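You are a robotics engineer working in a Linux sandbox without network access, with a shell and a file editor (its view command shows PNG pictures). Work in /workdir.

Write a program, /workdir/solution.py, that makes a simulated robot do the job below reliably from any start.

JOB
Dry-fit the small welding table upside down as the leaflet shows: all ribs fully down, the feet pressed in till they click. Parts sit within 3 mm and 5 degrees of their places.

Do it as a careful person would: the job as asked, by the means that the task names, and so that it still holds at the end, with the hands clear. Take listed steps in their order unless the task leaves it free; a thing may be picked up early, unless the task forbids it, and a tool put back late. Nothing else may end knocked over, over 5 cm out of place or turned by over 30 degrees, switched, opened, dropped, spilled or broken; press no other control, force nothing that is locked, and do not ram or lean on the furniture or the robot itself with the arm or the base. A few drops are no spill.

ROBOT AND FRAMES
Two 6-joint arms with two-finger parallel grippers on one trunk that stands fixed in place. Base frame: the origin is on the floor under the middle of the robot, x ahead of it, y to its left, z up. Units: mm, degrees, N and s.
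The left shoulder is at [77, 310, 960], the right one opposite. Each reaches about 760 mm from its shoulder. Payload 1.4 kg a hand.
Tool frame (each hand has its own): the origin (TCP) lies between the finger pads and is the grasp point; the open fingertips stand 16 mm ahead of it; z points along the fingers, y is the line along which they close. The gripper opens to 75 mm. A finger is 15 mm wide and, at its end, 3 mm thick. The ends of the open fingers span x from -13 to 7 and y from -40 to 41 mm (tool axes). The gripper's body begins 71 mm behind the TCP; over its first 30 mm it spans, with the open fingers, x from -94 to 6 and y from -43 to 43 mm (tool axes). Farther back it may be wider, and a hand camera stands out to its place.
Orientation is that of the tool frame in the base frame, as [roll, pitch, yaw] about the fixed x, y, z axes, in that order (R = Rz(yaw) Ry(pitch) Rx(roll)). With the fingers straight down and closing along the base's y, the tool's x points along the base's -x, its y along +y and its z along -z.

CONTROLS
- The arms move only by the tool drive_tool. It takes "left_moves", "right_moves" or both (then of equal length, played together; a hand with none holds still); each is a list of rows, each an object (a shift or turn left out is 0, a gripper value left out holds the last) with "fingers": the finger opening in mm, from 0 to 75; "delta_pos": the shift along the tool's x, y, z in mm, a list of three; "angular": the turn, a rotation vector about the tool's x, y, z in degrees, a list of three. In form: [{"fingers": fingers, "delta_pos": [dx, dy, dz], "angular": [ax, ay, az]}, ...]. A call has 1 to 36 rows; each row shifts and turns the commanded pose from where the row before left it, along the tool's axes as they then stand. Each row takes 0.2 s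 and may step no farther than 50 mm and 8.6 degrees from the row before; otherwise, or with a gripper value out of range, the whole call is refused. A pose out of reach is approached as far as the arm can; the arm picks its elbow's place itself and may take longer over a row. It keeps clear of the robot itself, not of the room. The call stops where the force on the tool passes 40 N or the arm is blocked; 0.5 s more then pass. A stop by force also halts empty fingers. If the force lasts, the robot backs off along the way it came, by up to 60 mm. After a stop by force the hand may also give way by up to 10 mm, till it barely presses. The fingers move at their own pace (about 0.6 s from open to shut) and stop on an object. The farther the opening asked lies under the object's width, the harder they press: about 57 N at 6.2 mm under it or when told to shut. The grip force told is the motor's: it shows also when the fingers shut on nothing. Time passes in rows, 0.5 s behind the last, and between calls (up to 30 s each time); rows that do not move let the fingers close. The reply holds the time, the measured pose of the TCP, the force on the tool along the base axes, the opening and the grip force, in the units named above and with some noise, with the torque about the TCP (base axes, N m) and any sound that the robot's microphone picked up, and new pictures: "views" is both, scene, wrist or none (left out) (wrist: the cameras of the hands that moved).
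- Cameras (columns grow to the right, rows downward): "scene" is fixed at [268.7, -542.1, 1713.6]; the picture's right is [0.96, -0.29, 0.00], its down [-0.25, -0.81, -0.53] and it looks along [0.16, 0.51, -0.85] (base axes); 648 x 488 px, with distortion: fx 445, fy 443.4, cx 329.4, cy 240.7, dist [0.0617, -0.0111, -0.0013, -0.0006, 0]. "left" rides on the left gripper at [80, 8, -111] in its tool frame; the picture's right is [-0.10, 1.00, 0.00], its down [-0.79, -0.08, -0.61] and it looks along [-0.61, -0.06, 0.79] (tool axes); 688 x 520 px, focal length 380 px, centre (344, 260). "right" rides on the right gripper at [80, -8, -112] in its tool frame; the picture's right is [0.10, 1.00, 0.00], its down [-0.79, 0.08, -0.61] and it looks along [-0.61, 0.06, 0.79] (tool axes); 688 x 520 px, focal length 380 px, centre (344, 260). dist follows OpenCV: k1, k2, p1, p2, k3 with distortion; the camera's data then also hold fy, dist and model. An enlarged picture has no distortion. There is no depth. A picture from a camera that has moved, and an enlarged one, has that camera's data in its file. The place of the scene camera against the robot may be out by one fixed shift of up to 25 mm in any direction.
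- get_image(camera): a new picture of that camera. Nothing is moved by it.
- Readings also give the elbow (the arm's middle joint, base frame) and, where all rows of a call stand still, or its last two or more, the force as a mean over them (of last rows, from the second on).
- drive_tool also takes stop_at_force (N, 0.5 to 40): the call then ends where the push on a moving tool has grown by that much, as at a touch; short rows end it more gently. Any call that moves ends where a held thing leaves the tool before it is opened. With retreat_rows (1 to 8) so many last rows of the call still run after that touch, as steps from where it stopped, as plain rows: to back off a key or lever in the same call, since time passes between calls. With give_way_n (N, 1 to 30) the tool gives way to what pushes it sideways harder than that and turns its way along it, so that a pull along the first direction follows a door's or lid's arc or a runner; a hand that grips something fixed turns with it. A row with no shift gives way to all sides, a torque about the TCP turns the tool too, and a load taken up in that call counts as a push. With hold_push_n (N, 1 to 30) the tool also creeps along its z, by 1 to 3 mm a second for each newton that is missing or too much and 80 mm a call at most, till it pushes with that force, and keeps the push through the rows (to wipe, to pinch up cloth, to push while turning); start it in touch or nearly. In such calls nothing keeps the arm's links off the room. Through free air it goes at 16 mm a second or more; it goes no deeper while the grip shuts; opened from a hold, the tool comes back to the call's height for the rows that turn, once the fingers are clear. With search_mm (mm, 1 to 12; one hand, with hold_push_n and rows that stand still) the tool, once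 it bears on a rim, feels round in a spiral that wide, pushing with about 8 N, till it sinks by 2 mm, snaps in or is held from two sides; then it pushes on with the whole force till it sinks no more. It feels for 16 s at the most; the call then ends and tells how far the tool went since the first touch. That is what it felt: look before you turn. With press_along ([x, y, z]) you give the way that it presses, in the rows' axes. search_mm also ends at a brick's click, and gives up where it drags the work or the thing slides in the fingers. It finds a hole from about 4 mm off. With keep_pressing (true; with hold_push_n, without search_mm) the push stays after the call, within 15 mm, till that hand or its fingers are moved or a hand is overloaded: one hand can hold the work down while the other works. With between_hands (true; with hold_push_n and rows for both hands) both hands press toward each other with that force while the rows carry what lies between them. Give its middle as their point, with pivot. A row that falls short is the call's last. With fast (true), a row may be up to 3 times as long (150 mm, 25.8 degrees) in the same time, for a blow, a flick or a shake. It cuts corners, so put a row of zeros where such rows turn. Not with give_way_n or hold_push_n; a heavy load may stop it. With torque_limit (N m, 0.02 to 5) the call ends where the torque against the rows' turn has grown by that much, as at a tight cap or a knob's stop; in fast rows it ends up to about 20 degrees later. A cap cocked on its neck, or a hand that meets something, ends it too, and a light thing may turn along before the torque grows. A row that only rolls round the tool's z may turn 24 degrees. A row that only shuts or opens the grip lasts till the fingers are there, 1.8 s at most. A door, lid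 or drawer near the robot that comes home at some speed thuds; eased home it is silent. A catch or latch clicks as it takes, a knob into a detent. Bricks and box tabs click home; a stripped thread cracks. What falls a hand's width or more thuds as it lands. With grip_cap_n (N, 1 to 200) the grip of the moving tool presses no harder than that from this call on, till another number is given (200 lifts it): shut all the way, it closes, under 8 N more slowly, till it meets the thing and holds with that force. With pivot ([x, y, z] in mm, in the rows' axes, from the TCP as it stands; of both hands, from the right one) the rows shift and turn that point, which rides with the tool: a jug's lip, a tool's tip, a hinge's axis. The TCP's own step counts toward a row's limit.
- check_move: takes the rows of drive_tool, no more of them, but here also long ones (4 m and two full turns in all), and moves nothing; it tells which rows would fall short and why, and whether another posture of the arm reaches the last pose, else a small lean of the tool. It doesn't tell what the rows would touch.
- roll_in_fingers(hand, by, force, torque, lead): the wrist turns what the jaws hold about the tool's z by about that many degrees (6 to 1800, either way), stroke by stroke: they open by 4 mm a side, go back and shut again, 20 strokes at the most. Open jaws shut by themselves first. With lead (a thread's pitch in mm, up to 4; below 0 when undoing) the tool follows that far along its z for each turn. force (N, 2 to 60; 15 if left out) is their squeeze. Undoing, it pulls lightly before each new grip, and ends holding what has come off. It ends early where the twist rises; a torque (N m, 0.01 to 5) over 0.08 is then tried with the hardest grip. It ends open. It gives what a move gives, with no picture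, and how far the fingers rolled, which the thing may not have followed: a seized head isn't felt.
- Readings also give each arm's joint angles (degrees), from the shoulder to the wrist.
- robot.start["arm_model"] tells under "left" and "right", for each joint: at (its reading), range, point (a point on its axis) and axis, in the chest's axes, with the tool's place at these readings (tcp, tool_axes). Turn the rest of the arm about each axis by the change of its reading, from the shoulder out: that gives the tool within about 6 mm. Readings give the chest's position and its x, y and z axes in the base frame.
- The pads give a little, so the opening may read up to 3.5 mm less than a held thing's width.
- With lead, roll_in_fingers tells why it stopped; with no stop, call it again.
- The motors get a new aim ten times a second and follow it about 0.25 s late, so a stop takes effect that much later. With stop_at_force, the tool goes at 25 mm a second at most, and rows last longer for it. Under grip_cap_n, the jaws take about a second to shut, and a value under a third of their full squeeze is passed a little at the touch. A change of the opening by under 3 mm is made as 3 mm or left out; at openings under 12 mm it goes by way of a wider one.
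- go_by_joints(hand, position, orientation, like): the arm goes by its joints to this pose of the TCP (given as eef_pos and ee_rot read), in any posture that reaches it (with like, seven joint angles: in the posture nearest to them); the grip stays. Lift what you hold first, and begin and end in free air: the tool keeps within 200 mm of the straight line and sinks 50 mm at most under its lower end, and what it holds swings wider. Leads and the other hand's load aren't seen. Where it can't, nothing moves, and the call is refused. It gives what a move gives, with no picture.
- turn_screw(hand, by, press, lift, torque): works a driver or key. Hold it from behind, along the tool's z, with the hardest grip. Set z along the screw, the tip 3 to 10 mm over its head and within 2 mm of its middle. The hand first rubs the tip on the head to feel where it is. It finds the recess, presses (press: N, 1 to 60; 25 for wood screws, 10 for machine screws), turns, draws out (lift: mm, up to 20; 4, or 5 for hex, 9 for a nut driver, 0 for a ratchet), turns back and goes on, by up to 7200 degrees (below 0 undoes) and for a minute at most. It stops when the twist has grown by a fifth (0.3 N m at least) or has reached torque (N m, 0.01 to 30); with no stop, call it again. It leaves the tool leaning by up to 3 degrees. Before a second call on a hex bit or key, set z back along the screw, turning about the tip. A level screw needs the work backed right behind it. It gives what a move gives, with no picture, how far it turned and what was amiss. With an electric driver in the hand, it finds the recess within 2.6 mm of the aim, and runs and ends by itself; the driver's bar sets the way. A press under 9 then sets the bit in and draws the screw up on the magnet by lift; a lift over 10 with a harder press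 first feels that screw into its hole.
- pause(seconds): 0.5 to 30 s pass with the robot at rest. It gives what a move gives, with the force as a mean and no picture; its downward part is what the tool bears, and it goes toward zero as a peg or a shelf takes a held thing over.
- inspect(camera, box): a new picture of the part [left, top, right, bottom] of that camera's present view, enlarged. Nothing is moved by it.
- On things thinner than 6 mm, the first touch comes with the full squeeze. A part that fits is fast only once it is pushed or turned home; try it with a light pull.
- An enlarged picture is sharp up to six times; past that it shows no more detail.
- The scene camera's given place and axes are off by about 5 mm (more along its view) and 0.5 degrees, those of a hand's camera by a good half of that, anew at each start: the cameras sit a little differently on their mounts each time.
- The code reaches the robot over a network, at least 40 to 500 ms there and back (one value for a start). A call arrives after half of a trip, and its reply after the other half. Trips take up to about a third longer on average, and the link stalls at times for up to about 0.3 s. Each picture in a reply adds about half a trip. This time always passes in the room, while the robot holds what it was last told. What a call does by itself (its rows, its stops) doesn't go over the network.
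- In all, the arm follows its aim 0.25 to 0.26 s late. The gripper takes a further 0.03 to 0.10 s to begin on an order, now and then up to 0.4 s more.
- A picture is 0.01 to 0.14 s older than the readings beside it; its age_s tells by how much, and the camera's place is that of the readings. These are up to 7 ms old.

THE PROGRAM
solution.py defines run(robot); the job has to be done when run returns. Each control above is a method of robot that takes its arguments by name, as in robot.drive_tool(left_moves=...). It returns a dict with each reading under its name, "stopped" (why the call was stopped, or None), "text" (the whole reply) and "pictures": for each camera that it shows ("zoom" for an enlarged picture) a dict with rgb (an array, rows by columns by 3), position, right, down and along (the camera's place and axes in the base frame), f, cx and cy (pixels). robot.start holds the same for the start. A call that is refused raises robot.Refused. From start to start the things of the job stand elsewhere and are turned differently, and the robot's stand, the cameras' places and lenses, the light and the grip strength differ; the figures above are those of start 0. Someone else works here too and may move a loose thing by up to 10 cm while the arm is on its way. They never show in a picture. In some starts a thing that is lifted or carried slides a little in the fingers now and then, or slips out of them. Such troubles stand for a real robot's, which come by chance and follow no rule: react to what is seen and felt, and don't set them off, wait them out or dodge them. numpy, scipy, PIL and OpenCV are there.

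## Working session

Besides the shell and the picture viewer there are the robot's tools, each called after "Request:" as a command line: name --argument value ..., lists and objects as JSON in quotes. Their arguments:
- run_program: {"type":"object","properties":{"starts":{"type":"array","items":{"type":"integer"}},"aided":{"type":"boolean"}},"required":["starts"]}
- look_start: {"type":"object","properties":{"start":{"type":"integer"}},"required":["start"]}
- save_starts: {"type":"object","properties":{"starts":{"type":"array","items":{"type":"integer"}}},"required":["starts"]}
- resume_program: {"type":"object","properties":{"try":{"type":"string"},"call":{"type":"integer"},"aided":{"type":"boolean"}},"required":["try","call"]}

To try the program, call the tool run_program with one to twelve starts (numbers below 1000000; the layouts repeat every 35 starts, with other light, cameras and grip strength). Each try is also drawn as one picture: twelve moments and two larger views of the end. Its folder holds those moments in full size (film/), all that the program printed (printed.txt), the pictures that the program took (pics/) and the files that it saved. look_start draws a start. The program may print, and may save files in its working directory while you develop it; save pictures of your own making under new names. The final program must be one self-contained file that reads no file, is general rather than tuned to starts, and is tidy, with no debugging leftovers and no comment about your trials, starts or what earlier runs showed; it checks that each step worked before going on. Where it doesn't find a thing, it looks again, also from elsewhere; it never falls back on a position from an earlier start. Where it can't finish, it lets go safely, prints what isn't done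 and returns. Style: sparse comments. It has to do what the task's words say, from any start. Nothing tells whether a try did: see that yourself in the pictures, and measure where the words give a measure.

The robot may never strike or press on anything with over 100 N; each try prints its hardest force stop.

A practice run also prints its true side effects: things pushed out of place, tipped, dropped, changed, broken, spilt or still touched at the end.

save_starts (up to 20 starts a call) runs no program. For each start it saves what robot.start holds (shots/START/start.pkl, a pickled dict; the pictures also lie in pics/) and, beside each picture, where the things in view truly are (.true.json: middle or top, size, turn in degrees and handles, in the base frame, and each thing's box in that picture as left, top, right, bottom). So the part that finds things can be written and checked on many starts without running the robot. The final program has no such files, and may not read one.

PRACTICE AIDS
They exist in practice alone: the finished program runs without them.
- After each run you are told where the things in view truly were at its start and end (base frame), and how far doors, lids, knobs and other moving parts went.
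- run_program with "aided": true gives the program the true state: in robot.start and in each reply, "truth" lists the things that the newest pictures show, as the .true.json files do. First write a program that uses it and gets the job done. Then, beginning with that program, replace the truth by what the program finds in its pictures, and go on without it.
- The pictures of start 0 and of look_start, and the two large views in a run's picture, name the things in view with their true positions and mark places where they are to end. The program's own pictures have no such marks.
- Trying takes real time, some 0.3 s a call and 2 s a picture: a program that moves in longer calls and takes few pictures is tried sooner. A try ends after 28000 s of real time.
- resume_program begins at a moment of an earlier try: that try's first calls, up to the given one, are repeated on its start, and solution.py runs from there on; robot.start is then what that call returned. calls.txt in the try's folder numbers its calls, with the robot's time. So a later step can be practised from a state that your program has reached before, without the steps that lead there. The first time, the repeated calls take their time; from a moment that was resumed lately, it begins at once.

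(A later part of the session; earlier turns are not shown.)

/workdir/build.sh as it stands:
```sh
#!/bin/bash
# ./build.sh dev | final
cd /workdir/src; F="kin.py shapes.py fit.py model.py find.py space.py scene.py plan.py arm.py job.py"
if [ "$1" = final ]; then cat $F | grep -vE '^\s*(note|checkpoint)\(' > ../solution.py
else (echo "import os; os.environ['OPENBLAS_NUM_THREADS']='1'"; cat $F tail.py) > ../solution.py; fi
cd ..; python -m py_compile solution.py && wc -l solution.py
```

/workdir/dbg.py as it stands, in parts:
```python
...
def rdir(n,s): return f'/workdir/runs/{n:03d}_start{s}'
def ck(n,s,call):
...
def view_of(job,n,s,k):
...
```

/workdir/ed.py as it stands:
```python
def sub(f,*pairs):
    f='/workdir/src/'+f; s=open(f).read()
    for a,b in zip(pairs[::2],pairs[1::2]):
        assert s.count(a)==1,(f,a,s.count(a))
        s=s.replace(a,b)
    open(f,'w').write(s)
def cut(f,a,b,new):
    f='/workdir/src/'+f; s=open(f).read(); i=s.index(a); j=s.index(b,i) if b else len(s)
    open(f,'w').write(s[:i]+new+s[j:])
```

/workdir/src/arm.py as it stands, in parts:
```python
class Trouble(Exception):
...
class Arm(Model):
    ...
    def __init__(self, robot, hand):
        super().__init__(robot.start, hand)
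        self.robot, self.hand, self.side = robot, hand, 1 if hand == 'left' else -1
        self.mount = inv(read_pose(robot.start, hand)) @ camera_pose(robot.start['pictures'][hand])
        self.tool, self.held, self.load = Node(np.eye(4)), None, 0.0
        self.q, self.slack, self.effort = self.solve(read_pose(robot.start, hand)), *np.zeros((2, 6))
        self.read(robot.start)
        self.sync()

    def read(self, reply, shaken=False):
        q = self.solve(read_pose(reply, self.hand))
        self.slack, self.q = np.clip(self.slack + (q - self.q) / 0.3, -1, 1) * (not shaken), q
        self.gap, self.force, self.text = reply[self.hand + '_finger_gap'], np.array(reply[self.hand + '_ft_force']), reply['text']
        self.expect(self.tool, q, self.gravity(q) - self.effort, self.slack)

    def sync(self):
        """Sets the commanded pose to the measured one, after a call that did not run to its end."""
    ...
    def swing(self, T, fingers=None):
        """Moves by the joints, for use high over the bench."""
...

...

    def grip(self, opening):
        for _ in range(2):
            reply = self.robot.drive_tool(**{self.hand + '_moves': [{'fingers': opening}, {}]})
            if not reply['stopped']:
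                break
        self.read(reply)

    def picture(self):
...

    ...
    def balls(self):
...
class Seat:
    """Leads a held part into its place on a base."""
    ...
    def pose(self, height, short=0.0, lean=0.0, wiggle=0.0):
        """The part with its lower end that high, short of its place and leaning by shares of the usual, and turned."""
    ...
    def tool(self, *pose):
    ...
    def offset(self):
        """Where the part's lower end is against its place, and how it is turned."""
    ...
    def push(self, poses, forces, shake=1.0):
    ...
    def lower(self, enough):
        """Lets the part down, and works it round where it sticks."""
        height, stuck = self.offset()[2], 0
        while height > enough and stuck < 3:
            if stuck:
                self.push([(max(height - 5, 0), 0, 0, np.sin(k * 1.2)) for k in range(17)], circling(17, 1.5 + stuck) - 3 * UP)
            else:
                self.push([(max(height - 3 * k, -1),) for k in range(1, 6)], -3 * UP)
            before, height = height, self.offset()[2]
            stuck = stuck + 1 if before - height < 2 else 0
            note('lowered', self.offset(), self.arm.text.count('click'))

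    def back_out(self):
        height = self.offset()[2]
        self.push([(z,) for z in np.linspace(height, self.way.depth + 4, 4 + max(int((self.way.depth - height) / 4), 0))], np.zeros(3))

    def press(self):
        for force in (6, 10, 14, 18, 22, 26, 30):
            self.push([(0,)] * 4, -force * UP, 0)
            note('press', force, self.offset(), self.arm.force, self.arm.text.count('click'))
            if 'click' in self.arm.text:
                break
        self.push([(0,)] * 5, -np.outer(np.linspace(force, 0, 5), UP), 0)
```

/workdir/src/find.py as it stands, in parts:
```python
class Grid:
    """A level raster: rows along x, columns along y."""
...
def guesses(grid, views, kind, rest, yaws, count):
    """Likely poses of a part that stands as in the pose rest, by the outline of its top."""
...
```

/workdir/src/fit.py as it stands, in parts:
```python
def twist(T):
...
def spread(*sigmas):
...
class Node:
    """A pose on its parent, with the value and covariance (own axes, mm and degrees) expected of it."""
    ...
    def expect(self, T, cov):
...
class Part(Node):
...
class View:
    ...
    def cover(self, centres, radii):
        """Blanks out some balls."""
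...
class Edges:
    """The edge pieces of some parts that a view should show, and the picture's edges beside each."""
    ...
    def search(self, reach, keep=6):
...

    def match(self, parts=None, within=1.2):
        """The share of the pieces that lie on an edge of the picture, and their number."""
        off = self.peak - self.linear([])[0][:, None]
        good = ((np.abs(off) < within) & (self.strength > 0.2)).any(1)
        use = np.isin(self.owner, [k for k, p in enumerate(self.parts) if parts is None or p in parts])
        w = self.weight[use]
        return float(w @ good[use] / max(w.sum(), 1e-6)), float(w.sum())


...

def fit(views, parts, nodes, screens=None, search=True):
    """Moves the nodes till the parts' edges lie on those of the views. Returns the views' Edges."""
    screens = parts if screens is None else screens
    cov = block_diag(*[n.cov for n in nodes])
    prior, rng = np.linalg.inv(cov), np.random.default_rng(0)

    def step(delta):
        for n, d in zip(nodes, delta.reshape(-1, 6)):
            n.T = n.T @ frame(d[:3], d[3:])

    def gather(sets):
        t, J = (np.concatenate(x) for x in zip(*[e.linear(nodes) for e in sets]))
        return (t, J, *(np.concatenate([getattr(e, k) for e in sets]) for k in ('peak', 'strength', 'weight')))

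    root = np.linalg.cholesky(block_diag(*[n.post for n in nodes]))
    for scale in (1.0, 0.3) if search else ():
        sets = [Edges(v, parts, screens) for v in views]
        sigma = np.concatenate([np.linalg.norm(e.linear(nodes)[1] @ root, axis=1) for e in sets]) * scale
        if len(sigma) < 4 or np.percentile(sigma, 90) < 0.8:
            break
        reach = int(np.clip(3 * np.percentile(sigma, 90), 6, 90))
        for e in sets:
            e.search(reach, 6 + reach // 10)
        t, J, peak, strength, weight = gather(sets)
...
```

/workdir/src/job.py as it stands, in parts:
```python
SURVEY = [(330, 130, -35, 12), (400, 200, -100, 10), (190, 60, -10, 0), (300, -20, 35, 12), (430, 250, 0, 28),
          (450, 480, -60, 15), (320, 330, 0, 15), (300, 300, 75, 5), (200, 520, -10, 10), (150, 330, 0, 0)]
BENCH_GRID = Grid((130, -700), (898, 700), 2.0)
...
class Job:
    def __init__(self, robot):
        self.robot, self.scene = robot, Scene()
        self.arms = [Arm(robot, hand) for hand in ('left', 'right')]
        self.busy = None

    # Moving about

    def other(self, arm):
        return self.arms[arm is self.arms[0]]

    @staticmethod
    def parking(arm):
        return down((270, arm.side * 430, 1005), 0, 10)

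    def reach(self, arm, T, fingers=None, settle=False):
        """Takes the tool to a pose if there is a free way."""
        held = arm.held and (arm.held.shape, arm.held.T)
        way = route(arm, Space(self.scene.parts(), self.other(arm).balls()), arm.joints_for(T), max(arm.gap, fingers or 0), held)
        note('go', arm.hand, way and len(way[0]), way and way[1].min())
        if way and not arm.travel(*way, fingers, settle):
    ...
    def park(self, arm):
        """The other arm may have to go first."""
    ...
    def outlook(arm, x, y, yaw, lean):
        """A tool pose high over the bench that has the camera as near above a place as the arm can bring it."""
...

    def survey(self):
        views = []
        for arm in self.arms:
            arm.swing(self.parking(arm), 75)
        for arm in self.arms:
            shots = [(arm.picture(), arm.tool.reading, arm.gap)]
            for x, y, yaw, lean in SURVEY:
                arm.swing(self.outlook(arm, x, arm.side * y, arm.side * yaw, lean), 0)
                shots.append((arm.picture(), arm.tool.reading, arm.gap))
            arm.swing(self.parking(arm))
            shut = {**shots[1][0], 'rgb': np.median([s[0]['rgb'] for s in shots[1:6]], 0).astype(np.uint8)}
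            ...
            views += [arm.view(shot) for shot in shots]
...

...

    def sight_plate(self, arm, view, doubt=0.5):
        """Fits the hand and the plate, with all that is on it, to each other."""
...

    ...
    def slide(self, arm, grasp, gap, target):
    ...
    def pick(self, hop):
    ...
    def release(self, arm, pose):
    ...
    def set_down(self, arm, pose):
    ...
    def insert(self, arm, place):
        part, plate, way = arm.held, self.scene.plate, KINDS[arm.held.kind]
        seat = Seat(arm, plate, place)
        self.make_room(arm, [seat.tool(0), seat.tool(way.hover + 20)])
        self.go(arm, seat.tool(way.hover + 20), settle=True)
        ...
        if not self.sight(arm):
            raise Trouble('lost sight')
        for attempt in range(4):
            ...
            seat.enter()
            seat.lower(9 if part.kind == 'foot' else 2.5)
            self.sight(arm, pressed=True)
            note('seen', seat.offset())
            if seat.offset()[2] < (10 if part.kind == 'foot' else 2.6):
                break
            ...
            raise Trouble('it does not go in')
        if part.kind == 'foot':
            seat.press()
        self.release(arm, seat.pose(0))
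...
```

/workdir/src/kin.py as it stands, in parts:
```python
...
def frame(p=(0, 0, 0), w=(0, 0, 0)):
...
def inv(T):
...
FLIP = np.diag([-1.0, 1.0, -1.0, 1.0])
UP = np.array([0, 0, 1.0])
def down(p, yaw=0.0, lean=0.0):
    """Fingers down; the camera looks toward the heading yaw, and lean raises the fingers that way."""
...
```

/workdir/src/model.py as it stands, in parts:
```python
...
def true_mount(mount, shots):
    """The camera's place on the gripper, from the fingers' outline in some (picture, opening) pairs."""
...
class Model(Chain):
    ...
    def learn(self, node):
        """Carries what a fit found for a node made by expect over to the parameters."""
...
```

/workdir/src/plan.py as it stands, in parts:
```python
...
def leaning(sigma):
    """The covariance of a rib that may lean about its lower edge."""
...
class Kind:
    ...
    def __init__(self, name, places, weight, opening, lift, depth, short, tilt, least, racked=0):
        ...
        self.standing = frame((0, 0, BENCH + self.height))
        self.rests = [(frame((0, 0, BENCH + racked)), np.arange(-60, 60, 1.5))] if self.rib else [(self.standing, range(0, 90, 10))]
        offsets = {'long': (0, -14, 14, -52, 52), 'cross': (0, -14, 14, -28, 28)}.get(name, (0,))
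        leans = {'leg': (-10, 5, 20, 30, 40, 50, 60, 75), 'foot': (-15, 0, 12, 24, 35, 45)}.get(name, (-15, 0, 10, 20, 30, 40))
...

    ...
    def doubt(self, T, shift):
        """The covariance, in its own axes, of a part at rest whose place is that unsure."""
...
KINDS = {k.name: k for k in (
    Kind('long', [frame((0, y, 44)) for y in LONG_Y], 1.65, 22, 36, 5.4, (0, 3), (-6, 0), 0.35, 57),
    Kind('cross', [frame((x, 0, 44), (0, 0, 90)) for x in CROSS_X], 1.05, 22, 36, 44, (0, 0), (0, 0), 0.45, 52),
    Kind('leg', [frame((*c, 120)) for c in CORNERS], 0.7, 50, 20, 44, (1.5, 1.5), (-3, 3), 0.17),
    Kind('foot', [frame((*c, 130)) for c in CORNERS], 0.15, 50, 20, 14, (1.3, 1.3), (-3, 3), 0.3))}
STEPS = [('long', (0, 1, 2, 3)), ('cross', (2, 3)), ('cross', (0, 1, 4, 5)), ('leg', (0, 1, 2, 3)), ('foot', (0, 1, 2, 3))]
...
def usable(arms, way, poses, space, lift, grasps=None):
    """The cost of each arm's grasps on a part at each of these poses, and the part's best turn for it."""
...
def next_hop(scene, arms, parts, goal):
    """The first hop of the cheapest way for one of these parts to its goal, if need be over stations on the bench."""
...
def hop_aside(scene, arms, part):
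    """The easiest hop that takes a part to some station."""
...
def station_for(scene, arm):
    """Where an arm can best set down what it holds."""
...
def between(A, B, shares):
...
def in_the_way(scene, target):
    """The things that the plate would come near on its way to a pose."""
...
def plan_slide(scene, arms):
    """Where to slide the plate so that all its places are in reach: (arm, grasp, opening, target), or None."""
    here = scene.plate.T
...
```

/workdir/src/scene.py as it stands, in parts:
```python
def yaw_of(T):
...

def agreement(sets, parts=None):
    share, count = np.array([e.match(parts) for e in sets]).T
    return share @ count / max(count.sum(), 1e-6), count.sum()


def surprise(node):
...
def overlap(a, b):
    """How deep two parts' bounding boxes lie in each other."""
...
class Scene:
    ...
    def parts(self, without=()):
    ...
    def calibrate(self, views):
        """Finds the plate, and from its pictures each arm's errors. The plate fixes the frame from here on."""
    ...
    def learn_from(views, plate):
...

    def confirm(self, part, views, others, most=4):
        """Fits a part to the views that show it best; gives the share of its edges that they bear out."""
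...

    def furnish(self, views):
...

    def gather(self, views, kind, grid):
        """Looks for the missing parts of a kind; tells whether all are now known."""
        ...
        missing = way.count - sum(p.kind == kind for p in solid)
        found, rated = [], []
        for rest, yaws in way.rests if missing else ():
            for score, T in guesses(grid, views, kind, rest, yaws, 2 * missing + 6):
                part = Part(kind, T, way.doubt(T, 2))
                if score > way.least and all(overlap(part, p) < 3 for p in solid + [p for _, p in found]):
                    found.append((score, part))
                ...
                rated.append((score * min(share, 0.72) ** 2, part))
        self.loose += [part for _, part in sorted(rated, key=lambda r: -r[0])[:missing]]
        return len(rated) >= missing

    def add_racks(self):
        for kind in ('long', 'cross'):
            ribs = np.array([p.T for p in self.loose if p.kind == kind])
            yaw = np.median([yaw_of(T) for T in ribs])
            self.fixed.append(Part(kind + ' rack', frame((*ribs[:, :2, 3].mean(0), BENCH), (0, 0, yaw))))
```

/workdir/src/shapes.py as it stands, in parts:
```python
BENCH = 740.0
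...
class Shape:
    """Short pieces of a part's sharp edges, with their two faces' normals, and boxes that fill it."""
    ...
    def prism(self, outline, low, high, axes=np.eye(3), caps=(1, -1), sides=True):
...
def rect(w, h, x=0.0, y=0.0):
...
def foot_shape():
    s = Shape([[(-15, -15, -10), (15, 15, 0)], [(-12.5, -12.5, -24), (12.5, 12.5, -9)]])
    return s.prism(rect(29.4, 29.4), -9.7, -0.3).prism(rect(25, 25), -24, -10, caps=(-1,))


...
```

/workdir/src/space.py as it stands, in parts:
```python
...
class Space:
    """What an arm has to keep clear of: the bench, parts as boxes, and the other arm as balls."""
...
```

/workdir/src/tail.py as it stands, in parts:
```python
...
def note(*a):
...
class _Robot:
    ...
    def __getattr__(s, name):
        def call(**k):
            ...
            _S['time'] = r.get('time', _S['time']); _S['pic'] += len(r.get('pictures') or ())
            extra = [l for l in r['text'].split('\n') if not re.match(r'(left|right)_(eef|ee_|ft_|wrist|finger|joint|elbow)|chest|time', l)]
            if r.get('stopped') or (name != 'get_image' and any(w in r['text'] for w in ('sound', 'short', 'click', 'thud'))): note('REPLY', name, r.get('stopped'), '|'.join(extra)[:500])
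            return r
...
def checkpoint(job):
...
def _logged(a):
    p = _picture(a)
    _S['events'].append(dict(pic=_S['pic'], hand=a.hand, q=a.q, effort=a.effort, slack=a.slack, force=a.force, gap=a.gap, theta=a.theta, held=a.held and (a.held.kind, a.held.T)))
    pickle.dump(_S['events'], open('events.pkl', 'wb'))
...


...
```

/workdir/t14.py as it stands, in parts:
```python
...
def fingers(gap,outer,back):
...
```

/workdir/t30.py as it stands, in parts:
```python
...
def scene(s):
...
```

View /workdir/v/m.png

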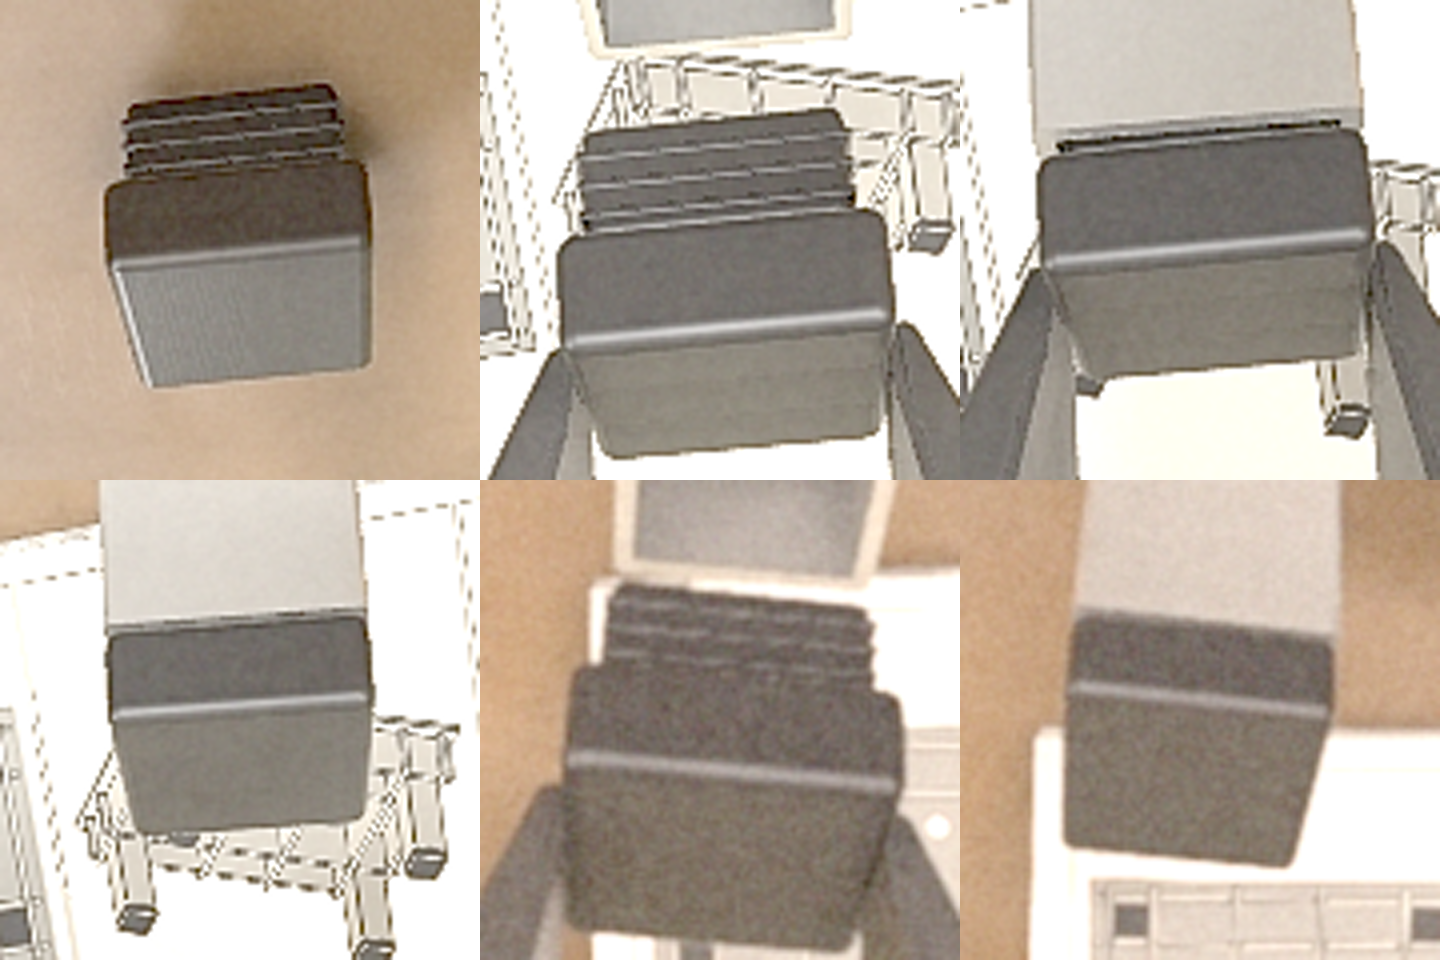

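```bash
cd /workdir && grep -iE "click|sound|snap|heard" runs/024_start25/log.txt | cut -c1-600; grep REPLY runs/024_start25/log.txt | cut -c1-500; cat > t40.py <<'E'
from dbg import *
import glob
j=ck(24,25,504); 
fs=sorted((f for f in glob.glob(rdir(24,25)+'/pics/*.png')),key=lambda f:int(os.path.basename(f).split('_')[0]))
for cap in (10,11,12,13):
  s = Shape([[(-14.5, -14.5, -cap+.5), (14.5, 14.5, -.5)], [(-12.3, -12.3, -24), (12.3, 12.3, -9)]]); s.prism(rect(29.4, 29.4), -cap+.3, -0.3).prism(rect(25, 25), -24, -cap, caps=(-1,))
  out=[]
  for k,pl in ((146,3),(154,2)):
    v=view_of(j,24,25,k-138+1); v.clear[:]=True
    v.tool.expect(v.tool.T,spread(2,2,2,.5,.5,.5)); fit([v],[j.scene.plate]+j.scene.fitted[:14],[v.tool],j.scene.parts())
    for f in j.scene.fitted[14:]:
        p=Part('foot',f.T,spread(1,1,2,.3,.3,1),j.scene.plate,s); sets=fit([v],[p],[p],j.scene.fitted[:14]+[p]); out.append((np.round(agreement(sets),2),twist(inv(f.T)@p.T)[:3].round(1)))
  print(cap,out)
E
python t40.py
```

```text
458 1142 REPLY drive_tool stopped in row 4 (left hand): the arm was blocked; the commanded pose is now the measured one left_mean force: [0.26, -1.11, 24.22]|right_mean force: [-0.18, -0.14, -0.39]|left joints allow a turn about the tool's z of: [140.0, -100.0]|stops so far: 1|stopped in row 4 (left hand): the arm was blocked; the commanded pose is now the measured one
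460 1144 REPLY drive_tool stopped in row 8 (left hand): the arm was blocked; the commanded pose is now the measured one left_mean force: [0.84, -0.83, 27.9]|right_mean force: [-0.24, 0.09, 0.19]|left joints allow a turn about the tool's z of: [140.0, -100.0]|stops so far: 2|stopped in row 8 (left hand): the arm was blocked; the commanded pose is now the measured one
462 1147 REPLY drive_tool stopped in row 8 (left hand): the arm was blocked; the commanded pose is now the measured one left_mean force: [0.87, 0.01, 32.02]|right_mean force: [0.23, -1.02, 0.48]|left joints allow a turn about the tool's z of: [140.0, -100.0]|stops so far: 3|stopped in row 8 (left hand): the arm was blocked; the commanded pose is now the measured one
464 1150 REPLY drive_tool stopped in row 8 (left hand): the arm was blocked; the commanded pose is now the measured one left joints allow a turn about the tool's z of: [140.0, -100.0]|stops so far: 4|stopped in row 8 (left hand): the arm was blocked; the commanded pose is now the measured one
498 1233 REPLY drive_tool stopped in row 4 (right hand): the arm was blocked; the commanded pose is now the measured one left_mean force: [0.04, -0.15, -0.25]|right_mean force: [-0.28, -0.55, 30.59]|right joints allow a turn about the tool's z of: [80.0, -150.0]|stops so far: 5|stopped in row 4 (right hand): the arm was blocked; the commanded pose is now the measured one
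10 [(array([ 0.93, 29.67]), array([ 0.5, -0.1,  1.9])), (array([ 0.47, 41.48]), array([-0.1, -0.7,  1. ])), (array([ 0.81, 41.9 ]), array([-0.7, -1.5,  1.6])), (array([ 1. , 32.5]), array([-0.1, -0. ,  0.6]))]
11 [(array([ 0.8 , 29.77]), array([ 0.3, -0.1,  2. ])), (array([ 0.39, 38.38]), array([-0.1, -0.2,  0.8])), (array([ 0.81, 41.99]), array([ 0.3, -0.2,  1. ])), (array([ 1.  , 26.45]), array([0.6, 0. , 0.2]))]
12 [(array([ 1.  , 29.72]), array([-0. , -0.1,  2.1])), (array([ 0.4 , 29.72]), array([ 0.1, -0.2,  0.7])), (array([ 0.8 , 29.99]), array([0.3, 0.4, 0.9])), (array([ 1.  , 26.45]), array([0.7, 0. , 0.1]))]
13 [(array([ 1.  , 23.68]), array([ 0.6, -0.1,  1.9])), (array([ 0.4 , 29.75]), array([ 0.1, -0.2,  0.7])), (array([ 0.87, 29.98]), array([0.3, 0.4, 0.8])), (array([ 1.  , 26.44]), array([0.7, 0. , 0.1]))]
```

```bash
cd /workdir && python - <<'E'
from ed import *
sub('tail.py',"""(eef|ee_|ft_|wrist|finger|joint|elbow)|chest|time', l)]""","""(eef|ee_|ft_|wrist|finger|joint|elbow|mean)|chest|time|(left|right) joints allow|stops so far|$', l)]""",
"""if r.get('stopped') or (name != 'get_image' and any(w in r['text'] for w in ('sound', 'short', 'click', 'thud'))): note""","""if r.get('stopped') or (name not in ('get_image', 'inspect') and extra): note""")
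sub('shapes.py',"""    s = Shape([[(-15, -15, -10), (15, 15, 0)], [(-12.5, -12.5, -24), (12.5, 12.5, -9)]])
    return s.prism(rect(29.4, 29.4), -9.7, -0.3).prism(rect(25, 25), -24, -10, caps=(-1,))""",
"""    s = Shape([[(-14.8, -14.8, -11.7), (14.8, 14.8, 0)], [(-12.5, -12.5, -24), (12.5, 12.5, -9)]])
    return s.prism(rect(29.6, 29.6), -11.7, -0.2).prism(rect(25, 25), -24, -12, caps=(-1,))""")
E
./build.sh dev
```

```text
1775 solution.py
```

Request:
resume_program --try "023_start25" --call 430

```text
start 25: the program ran to its end; ended at 1427 s after 144 calls; force stops 0; side effects: none; picture: runs/025_start25/film.png
truly, at the start (base frame, mm): slotted table plate middle [396.0, 1.0, 743.0], turned -10.0 degrees; long tabbed rib middle [437.0, 278.0, 773.0], turned -6.0 degrees; long tabbed rib middle [434.0, 242.0, 773.0], turned -6.0 degrees; long tabbed rib middle [430.0, 207.0, 773.0], turned -6.0 degrees; long tabbed rib middle [426.0, 171.0, 773.0], turned -6.0 degrees; short cross rib middle [488.0, -256.0, 770.0], turned -6.0 degrees; short cross rib middle [484.0, -292.0, 770.0], turned -6.0 degrees; short cross rib middle [481.0, -328.0, 770.0], turned -6.0 degrees; short cross rib middle [477.0, -364.0, 770.0], turned -6.0 degrees; short cross rib middle [474.0, -400.0, 770.0], turned -6.0 degrees; short cross rib middle [470.0, -436.0, 770.0], turned -6.0 degrees; square tube leg middle [336.0, 386.0, 800.0], turned 89.0 degrees; square tube leg middle [252.0, 397.0, 800.0], turned 62.0 degrees; square tube leg middle [436.0, 402.0, 800.0], turned -97.0 degrees; square tube leg middle [230.0, 310.0, 800.0], turned 15.0 degrees; push-in foot middle [284.0, -533.0, 752.0], turned -20.0 degrees
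truly, at the end (base frame, mm): slotted table plate middle [396.0, 1.0, 743.0], turned -10.0 degrees; long tabbed rib middle [410.0, 85.0, 765.0], turned -10.0 degrees; long tabbed rib middle [404.0, 50.0, 765.0], turned -10.0 degrees; long tabbed rib middle [381.0, -82.0, 765.0], turned -10.0 degrees; long tabbed rib middle [387.0, -47.0, 765.0], turned -10.0 degrees; short cross rib middle [529.0, -22.0, 768.0], turned 80.0 degrees; short cross rib middle [494.0, -15.0, 768.0], turned 80.0 degrees; short cross rib middle [429.0, -4.0, 768.0], turned 80.0 degrees; short cross rib middle [363.0, 7.0, 768.0], turned 80.0 degrees; short cross rib middle [298.0, 19.0, 768.0], turned 80.0 degrees; short cross rib middle [263.0, 25.0, 768.0], turned 80.0 degrees; square tube leg middle [500.0, -85.0, 806.0], turned -10.0 degrees; square tube leg middle [292.0, 87.0, 806.0], turned -10.0 degrees; square tube leg middle [523.0, 47.0, 806.0], turned -100.0 degrees; square tube leg middle [269.0, -45.0, 806.0], turned -9.0 degrees; push-in foot middle [500.0, -85.0, 866.0], turned 80.0 degrees
```

```bash
cd /workdir && W=150 ./L 25 25 'HOP|spot|gripped|seen|press |REPLY|check|upright|lowered' 80
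```

```text
430 0 HOP foot left True 5.12 [274.9 -254.2 767.0] [513.3 53.6 876.0] [-6.1 -35.0]
435 1089 spot foot 0.97 39.56 [-2.5 -1.2 -4.2 -0.0 -0.0 0.8] #139
438 1099 gripped 28.90 [-0.8 -0.2 -0.7 0.0 0.1 0.1]
453 1142 upright [-1.0 -1.2 4.2 -0.1 0.1 0.0]
455 1142 seen [-1.1 0.2 3.2 -0.5 0.3 -0.3]
456 1144 press 6 [0.6 -1.2 4.7 -0.3 -0.4 -0.3] [-1.6 0.3 9.1] 0
457 1145 press 10 [1.0 -1.9 5.6 -0.3 -0.5 -0.3] [-0.3 -0.2 12.7] 0
458 1147 REPLY drive_tool None heard: snap
458 1147 press 14 [0.4 -1.6 5.4 -0.2 -0.4 -0.4] [0.3 -1.0 17.1] 0
459 1148 press 18 [-0.6 -1.2 4.3 -0.0 -0.1 -0.4] [-0.9 -0.4 20.6] 0
460 1150 REPLY drive_tool stopped in row 4 (left hand): the arm was blocked; the commanded pose is now the measured one stopped in row 4 (left hand): 
461 1151 press 22 [-1.1 -1.4 2.2 -0.2 -0.0 -0.4] [-1.3 0.2 0.6] 0
462 1154 REPLY drive_tool stopped in row 9 (left hand): the arm was blocked; the commanded pose is now the measured one stopped in row 9 (left hand): 
463 1154 press 26 [-0.6 -1.9 2.3 -0.3 -0.5 -0.5] [0.1 -0.2 0.3] 0
464 1156 REPLY drive_tool stopped in row 8 (left hand): the arm was blocked; the commanded pose is now the measured one stopped in row 8 (left hand): 
465 1157 press 30 [-0.2 -2.1 2.4 -0.3 -0.7 -0.6] [1.1 -1.1 0.8] 0
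466 1159 REPLY drive_tool stopped in row 8 (left hand): the arm was blocked; the commanded pose is now the measured one stopped in row 8 (left hand): 
471 1170 check 1.00 29.27 [0.3 -0.2 2.2 0.0 0.7 -0.0] #146
471 1170 HOP foot right True 3.26 [285.8 -531.3 765.5] [492.9 -79.9 876.0] [-4.0 -24.0]
475 1186 spot foot 0.82 43.36 [2.9 0.5 -3.3 0.5 0.8 -1.9] #147
478 1197 gripped 28.90 [0.4 -1.4 -0.1 -0.4 -0.1 -0.2]
491 1233 upright [0.3 0.0 3.2 -0.0 -0.1 0.1]
493 1233 seen [1.0 0.1 2.3 0.0 0.1 -0.1]
494 1235 press 6 [1.6 0.3 2.6 -0.0 -0.3 -0.2] [1.3 0.6 10.0] 0
495 1237 press 10 [1.6 -0.4 2.3 0.0 -0.3 -0.2] [0.3 0.3 12.1] 0
496 1238 REPLY drive_tool None heard: snap
496 1238 press 14 [0.2 0.0 2.0 0.2 -0.2 -0.1] [-0.3 -1.0 15.1] 0
497 1239 press 18 [0.5 -0.0 2.2 0.0 -0.3 -0.1] [0.2 -0.5 19.5] 0
498 1241 press 22 [-1.1 -1.9 0.3 -0.1 0.1 -0.1] [-0.9 -0.2 23.3] 0
499 1242 press 26 [-2.0 -2.5 -3.9 -0.7 0.6 -0.2] [0.2 -0.9 26.2] 0
500 1243 REPLY drive_tool stopped in row 4 (right hand): the arm was blocked; the commanded pose is now the measured one stopped in row 4 (right hand)
501 1244 press 30 [1.8 1.5 0.8 0.5 -0.1 0.0] [0.6 1.1 1.4] 0
506 1256 check 1.00 26.40 [0.5 -0.1 0.4 0.0 -0.2 -0.1] #154
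506 1256 HOP foot right True 2.94 [313.7 -452.5 765.9] [282.9 89.3 876.0] [-1.5 -12.0]
508 1264 spot foot 0.84 42.14 [0.9 -3.2 -2.4 -0.0 0.6 0.4] #155
511 1275 gripped 28.90 [-0.5 -0.9 0.1 -0.1 0.1 0.1]
527 1325 upright [0.4 -0.7 4.2 -0.4 -0.0 -0.1]
529 1325 seen [-0.4 -0.2 2.7 -0.6 3.4 -0.1]
530 1327 press 6 [-0.7 -0.7 3.0 -0.5 0.4 -0.1] [-0.1 0.1 7.5] 0
531 1328 REPLY drive_tool None heard: snap
531 1328 press 10 [-1.5 -0.5 2.1 -0.7 0.3 -0.1] [0.5 0.4 12.1] 0
532 1330 press 14 [-0.8 -0.5 2.0 -0.6 -0.1 -0.1] [0.5 0.3 15.5] 0
533 1331 press 18 [-0.4 -0.8 2.2 -0.7 -0.1 -0.0] [-0.3 -0.7 19.0] 0
534 1333 press 22 [-0.6 -0.7 1.7 -0.6 0.1 -0.1] [0.2 -0.7 22.3] 0
535 1334 press 26 [-2.2 0.3 -2.6 -0.3 0.8 -0.1] [-0.1 -0.2 27.8] 0
536 1335 press 30 [-2.2 0.5 -3.4 -0.3 0.5 -0.1] [0.3 -0.9 31.5] 0
541 1347 check 0.93 27.68 [0.1 -0.0 0.5 0.0 -0.4 -0.0] #162
541 1347 HOP foot right True 2.32 [294.3 -169.0 766.3] [262.4 -43.1 876.0] [-1.5 -12.0]
543 1354 spot foot 0.81 40.00 [0.8 0.0 -4.1 0.0 -1.0 -1.4] #163
546 1365 gripped 28.90 [-0.3 0.1 -0.5 -0.1 0.2 0.0]
558 1396 upright [-0.1 -0.9 4.5 -0.1 0.2 -0.0]
560 1396 seen [-0.3 -0.8 2.4 -0.5 0.4 -0.0]
561 1398 press 6 [-0.3 -1.3 2.3 -0.5 0.3 -0.1] [-0.2 0.4 7.1] 0
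562 1399 press 10 [0.1 -1.4 2.1 -0.5 0.1 -0.1] [-0.7 0.3 12.7] 0
563 1401 press 14 [0.1 -1.5 2.2 -0.6 0.1 -0.0] [0.0 0.0 15.7] 0
564 1402 REPLY drive_tool None heard: snap
564 1402 press 18 [-0.2 -1.6 1.3 -0.7 0.2 -0.0] [0.0 0.2 19.3] 0
565 1403 press 22 [-0.9 -1.4 1.0 -0.7 0.2 -0.1] [-0.5 0.0 23.1] 0
566 1405 press 26 [-2.7 -0.4 -2.7 -0.4 0.9 -0.0] [-0.3 0.0 25.7] 0
567 1406 press 30 [-3.0 -0.6 -2.6 -0.4 1.0 -0.1] [-1.0 -0.2 28.9] 0
572 1418 check 0.93 27.77 [0.2 0.0 0.9 -0.3 0.0 0.5] #170
```

```bash
cd /workdir
python - <<'E'
from ed import *
sub('plan.py',"frame((*c, 130))","frame((*c, 132))","0.15, 50, 20, 14,","0.15, 50, 20, 12,")
sub('fit.py','''    def match(self, parts=None, within=1.2):''','''    def match(self, parts=None, least=0.2):''',"((np.abs(off) < within) & (self.strength > 0.2))","((np.abs(off) < 1.2) & (self.strength > least))")
sub('scene.py',"def agreement(sets, parts=None):\n    share, count = np.array([e.match(parts) for e in sets]).T","def agreement(sets, parts=None, least=0.2):\n    share, count = np.array([e.match(parts, least) for e in sets]).T")
cut('scene.py',"    @staticmethod\n    def learn_from","    def confirm",'''    def learn_from(self, views, plate):
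        parts = [plate] + self.fitted

        def shown(view):
            view.arm.expect(view.tool, *view.tool.reading)
            return Edges(view, [plate], parts).weight.sum()

        used = []
        for view in 2 * sorted(views, key=shown, reverse=True):
            if view not in used and shown(view) >= 25:
                share, count = agreement(fit([view], parts, [view.tool]))
                if (share > 0.7 and count > 25 if used else share > 0.8 and count > 80) and surprise(view.tool) < 30:
                    view.arm.learn(view.tool)
                    used.append(view)
        for view in views:
            shown(view)
        return len(used)

    def find_plate(self, views):
        """Finds the plate anew, with what is on it; it may have been moved."""
        plate, before = self.plate, self.plate.T
        yaws = yaw_of(before) + np.arange(-45, 46, 1.5)
        found = guesses(Grid(before[:2, 3] - 320, before[:2, 3] + 320, 2.0), views, 'plate', frame((0, 0, before[2, 3])), yaws, 4)
        rated = []
        for T in [before] + [T for _, T in found]:
            plate.expect(T, spread(3, 3, 0.01, 0.002, 0.002, 1.5))
            rated.append((self.confirm(plate, views, self.fitted), plate.T))
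        share, T = max(rated, key=lambda r: r[0])
        note('find plate', np.array([r[0] for r in rated]) * 10, twist(inv(before) @ T))
        plate.T = T if share > 0.6 else before
        return share > 0.6

''')
sub('scene.py',"""    def add_racks(self):
        for kind in ('long', 'cross'):
            ribs = np.array([p.T for p in self.loose if p.kind == kind])
            yaw""","""    def add_racks(self):
        for kind in ('long', 'cross'):
            ribs = np.array([p.T for p in self.loose if p.kind == kind])
            if not len(ribs) or any(p.kind == kind + ' rack' for p in self.fixed):
                continue
            yaw""","""        found, rated = [], []
        for rest, yaws in way.rests if missing else ():
            for score, T in guesses(grid, views, kind, rest, yaws, 2 * missing + 6):""","""        found, rated = [], []
        for rest, yaws in rests if missing else ():
            for score, T in guesses(grid, views, kind, rest, yaws, 2 * missing + 6):""","def gather(self, views, kind, grid):","def gather(self, views, kind, grid, rests):",
"""        self.loose += [part for _, part in sorted(rated, key=lambda r: -r[0])[:missing]]
""","""        for _, part in sorted(rated, key=lambda r: -r[0]):
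            if missing and all(overlap(part, p) < 3 for p in self.loose):
                self.loose.append(part)
                missing -= 1
        note('gather', kind, missing, np.array(sorted((r[0] * 100 for r in rated), reverse=True)))
""","return len(rated) >= missing","return not missing",
"all(overlap(part, p) < 3 for p in solid + [p for _, p in found]):","all(overlap(part, p) < 3 for p in solid) and all(overlap(part, p) < 3 or s < score for s, p in found):")
sub('plan.py',"""        self.rests = [(frame((0, 0, BENCH + racked)), np.arange(-60, 60, 1.5))] if self.rib else [(self.standing, range(0, 90, 10))]
""","""        self.rests = [(self.standing, np.arange(0, 180, 1.5) if self.rib else range(0, 90, 10))]
        if self.rib:
            self.rests.insert(0, (frame((0, 0, BENCH + racked)), np.arange(-60, 60, 1.5)))
""",'''    """Where to slide the plate so that all its places are in reach: (arm, grasp, opening, target), or None."""''','''    """Where to slide the plate so that all its places are in reach: (arm, grasp, opening, target), or None."""''')
sub('arm.py',"self.gap, self.force, self.text = reply[self.hand + '_finger_gap'], np.array(reply[self.hand + '_ft_force']), reply['text']",
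"self.gap = reply[self.hand + '_finger_gap']\n        self.clicked |= 'snap' in reply['text'] or 'click' in reply['text']",
"self.tool, self.held, self.load = Node(np.eye(4)), None, 0.0","self.tool, self.held, self.load, self.clicked = Node(np.eye(4)), None, 0.0, False",
", self.arm.text.count('click'))\n\n    def back_out",")\n\n    def back_out")
cut('arm.py',"    def press(self)",None,'''    def press(self):
        """Presses harder and harder, till just past the click."""
        arm, force = self.arm, 2
        for force in range(6, 27, 4):
            last = arm.clicked
            going = self.push([(0,)] * 4, -force * UP, 0)
            note('press', force, self.offset(), arm.clicked)
            if last or not going:
                break
        if going:
            self.push([(0,)] * 5, -np.outer(np.linspace(force, 0, 5), UP), 0)
        if not arm.clicked:
            arm.bear_down(30)
        return arm.clicked
''')
sub('arm.py',"    def grip(self","""    def bear_down(self, force):
        rows = {self.hand + '_moves': [{}] * 25}
        self.read(self.robot.drive_tool(**rows, hold_push_n=force, press_along=(-self.tool.T[2, :3]).tolist()))
        self.sync()

    def grip(self""")
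sub('tail.py',"force=a.force, ","")
cut('job.py',"    def survey(self)","    def sight_plate",'''    def tour(self, arm, shift=0):
        """Pictures of one arm's side of the bench, the first of them with open fingers."""
        arm.grip(75)
        shots = [(arm.picture(), arm.tool.reading, arm.gap)]
        for x, y, yaw, lean in SURVEY:
            arm.swing(self.outlook(arm, x + shift, arm.side * (y + shift), arm.side * (yaw - shift / 2), lean), 0)
            shots.append((arm.picture(), arm.tool.reading, arm.gap))
        arm.swing(self.parking(arm))
        return shots

    def survey(self, shift):
        views = []
        for arm in self.arms:
            arm.swing(self.parking(arm))
        for arm in self.arms:
            shots = self.tour(arm, shift)
            shut = {**shots[1][0], 'rgb': np.median([s[0]['rgb'] for s in shots[1:6]], 0).astype(np.uint8)}
            arm.mount = true_mount(arm.mount, [(shut, 0), (shots[0][0], 75)])
            views += [arm.view(shot) for shot in shots]
            arm.sample = views[-1]
        if not self.scene.calibrate(views):
            raise Trouble('the plate was not found')
        self.scene.furnish(views)
        for kind, way in KINDS.items():
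            self.scene.gather(views, kind, BENCH_GRID, way.rests[:1])
        self.scene.add_racks()
        for arm in self.arms:
            arm.expect(arm.tool, *arm.tool.reading)

    def look_again(self, shift):
        """Finds the plate anew and, with both hands free, the loose parts too."""
        scene, free = self.scene, [arm for arm in self.arms if not arm.held]
        for arm in self.arms:
            self.park(arm)
        views = [arm.view(shot) for arm in free for shot in self.tour(arm, shift)]
        if not scene.find_plate(views):
            raise Trouble('the plate was not found')
        for arm in free:
            scene.learn_from([v for v in views if v.arm is arm], scene.plate)
            arm.expect(arm.tool, *arm.tool.reading)
        if len(free) == 2:
            note('before', [(p.kind, p.T[:3, 3].round().tolist()) for p in scene.loose])
            scene.loose = []
            for kind, way in KINDS.items():
                scene.gather(views, kind, BENCH_GRID, way.rests)
            note('after', [(p.kind, p.T[:3, 3].round().tolist()) for p in scene.loose])
            scene.add_racks()

    def spot(self, arm, part):
        """Finds a loose part anew from close by."""
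        T = part.T
        part.expect(T, KINDS[part.kind].doubt(T, 2))
        sets = fit([arm.view()], [part], [part], self.scene.parts())
        share, count = agreement(sets)
        note('spot', part.kind, share, count, agreement(sets, least=0.65)[0], twist(inv(T) @ part.T), sets)
        if share < 0.6 or count < 8 or agreement(sets, least=0.65)[0] < 0.2:
            part.T = T
            raise Trouble('a part is not where it was')

''')
sub('job.py',"raise Trouble('lost sight')","raise Trouble('the part or the plate is out of sight')")
cut('job.py',"        if part.kind == 'foot':\n            seat.press()",None,'''        if part.kind == 'foot' and not seat.press():
            seat.back_out()
            raise Trouble('it does not click')
        self.release(arm, seat.pose(0))
        part.T, part.parent, part.place = place, plate, place
        self.scene.fitted.append(part)
        self.check(arm, part)

    def check(self, arm, newest):
        """Looks whether the parts on the plate sit in their places; one that does not counts as loose again."""
        scene, other = self.scene, self.other(arm)
        views = [arm.view(), other.view()]
        views[1].cover(*arm.balls())
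        views = [view for view in views if self.sight_plate(view.arm, view)]
        if not views:
            raise Trouble('the plate is out of sight')
        sets = fit(views, scene.fitted, [], scene.parts(), search=False)
        for part in [p for p in scene.fitted if p.kind == newest.kind != 'foot']:
            share, count = agreement(sets, [part])
            if part is newest or share < 0.65 and count > 15:
                place = part.T
                part.expect(place, spread(0.4, 0.4, 2, 0.6, 0.6, 0.4) + leaning(5) * (part.kind == 'long'))
                seen = fit(views, [part], [part], scene.parts())
                off, (share, count) = twist(inv(place) @ part.T), agreement(seen)
                note('check', part.kind, part is newest, share, count, off, seen)
                if share > 0.6 and np.abs(off[:3]).max() < 2.4 and np.abs(off[3:]).max() < 3.5 or count < 8:
                    part.T = place
                    continue
                scene.fitted.remove(part)
                part.T, part.parent = part.world, None
                scene.loose.append(part)
                if share <= 0.6:
                    raise Trouble('a part has left its place')

    # The job

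    def open_places(self):
        """The places that are still empty, in the leaflet's order and within each step from far to near."""
        plate, fitted = self.scene.plate, self.scene.fitted
        return [(kind, place) for kind, slots in STEPS
                for place in sorted((KINDS[kind].places[i] for i in slots), key=lambda T: -(plate.T @ T)[0, 3] if plate else 0)
                if not any(np.allclose(p.T[:3, 3], place[:3, 3], atol=3) for p in fitted)]

    def bring_plate(self):
        """Slides the plate to where all its places are in reach, with any leg or foot in its way set aside first."""
        scene = self.scene
        plan = plan_slide(scene, self.arms)
        for part in in_the_way(scene, plan[-1]) if plan else ():
            swept = [Part('plate', T) for T in between(scene.plate.T, plan[-1], (0.5, 1))]
            scene.fixed += swept
            hop = hop_aside(scene, self.arms, part)
            del scene.fixed[-2:]
            if hop is None:
                raise Trouble('a part is in the way')
            note('ASIDE', part.kind, hop.source[:3, 3], hop.target[:3, 3])
            self.pick(hop)
            self.set_down(hop.arm, hop.target)
        if plan:
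            self.slide(*plan)
        self.placed_at = scene.plate.T

    def advance(self, kind, place):
        scene = self.scene
        checkpoint(self)
        for arm in self.arms:
            if arm.held:
                return self.finish_with(arm, kind, place)
        parts = [p for p in scene.loose if p.kind == kind]
        if not parts or not scene.fitted and len(scene.loose) < 18 and self.setbacks < 2:
            raise Trouble('a part was not found')
        if not scene.fitted and np.linalg.norm(scene.plate.T - self.placed_at) > 8:
            return self.bring_plate()
        hop = next_hop(scene, self.arms, parts, scene.plate.T @ place)
        if hop is None:
            raise Trouble('a part or its place is out of reach')
        note('HOP', kind, hop.arm.hand, hop.final, hop.cost, hop.source[:3, 3], hop.target[:3, 3], twist(hop.grasp @ FLIP)[[0, 4]])
        turned = inv(scene.plate.T) @ hop.target
        self.pick(hop)
        if hop.final:
            self.insert(hop.arm, turned)
        else:
            self.set_down(hop.arm, hop.target)

    def finish_with(self, arm, kind, place):
        """After a setback, the held part gets one more try at its place, or else is set down."""
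        part, way, scene = arm.held, KINDS[arm.held.kind], self.scene
        cost, turn = usable([arm], way, (scene.plate.T @ place)[None], Space(scene.parts()), way.hover, inv(part.T)[None])
        if part.kind == kind and part is not self.retried and np.isfinite(cost).all():
            self.retried = part
            return self.insert(arm, place @ way.turns[turn.item()])
        station = station_for(scene, arm)
        if station is None:
            raise Trouble('there is no room to set a part down')
        self.set_down(arm, station)

    def assemble(self):
        doubtful = False
        while self.setbacks < 20:
            try:
                shift = (0, -25, 25)[self.setbacks % 3]
                if self.scene.plate is None:
                    self.survey(shift)
                elif doubtful:
                    self.look_again(shift)
                doubtful = False
                if not self.open_places():
                    break
                self.advance(*self.open_places()[0])
            except Trouble as trouble:
                note('TROUBLE', repr(trouble), traceback.format_exc().count('File'))
                checkpoint(self)
                if isinstance(trouble, Lost) or self.setbacks > 3: raise
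                self.setbacks, doubtful = self.setbacks + 1, True
        for arm in self.arms:
            self.park(arm)


def run(robot):
    Job(robot).assemble()
''')
sub('job.py',"        self.busy = None\n","        self.busy, self.retried, self.placed_at, self.setbacks = None, None, np.eye(4), 0\n","        seat = Seat(arm, plate, place)\n","        seat, arm.clicked = Seat(arm, plate, place), False\n","part.T, part.parent, part.place = place, plate, place","part.T, part.parent = place, plate",
"        sets = fit(views, scene.fitted, [], scene.parts(), search=False)\n","        sets = [Edges(view, scene.fitted, scene.parts()) for view in views]\n        for edges in sets:\n            edges.search(6, 4)\n",
"seat.lower(9 if part.kind == 'foot' else 2.5)","seat.lower(5 if part.kind == 'foot' else 2.5)","(10 if part.kind == 'foot' else 2.6)","(7 if part.kind == 'foot' else 2.6)")
sub('fit.py',"screens=None, search=True):","screens=None):","for scale in (1.0, 0.3) if search else ():","for scale in (1.0, 0.3):")
E
echo '{}' > conf.json; ./build.sh dev
cat > S <<'E'
#!/bin/bash
# S run : one line a start
for d in /workdir/runs/$(printf %03d $1)_start*; do f=$d/log.txt
echo "${d##*start}: fitted $(grep -c 'check .* True' $f)+$(grep -c 'heard: snap' $f) hops $(grep -c HOP $f) $(grep -E 'TROUBLE|CRASH' $f | sed -E 's/^([0-9]+) [0-9]+ (TROUBLE )?/\1:/; s/Trouble//; s/Traceback.*//' | cut -c1-50 | tr '\n' ' ') $(grep END $f)"; done
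E
chmod +x S
```

```text
1911 solution.py
```

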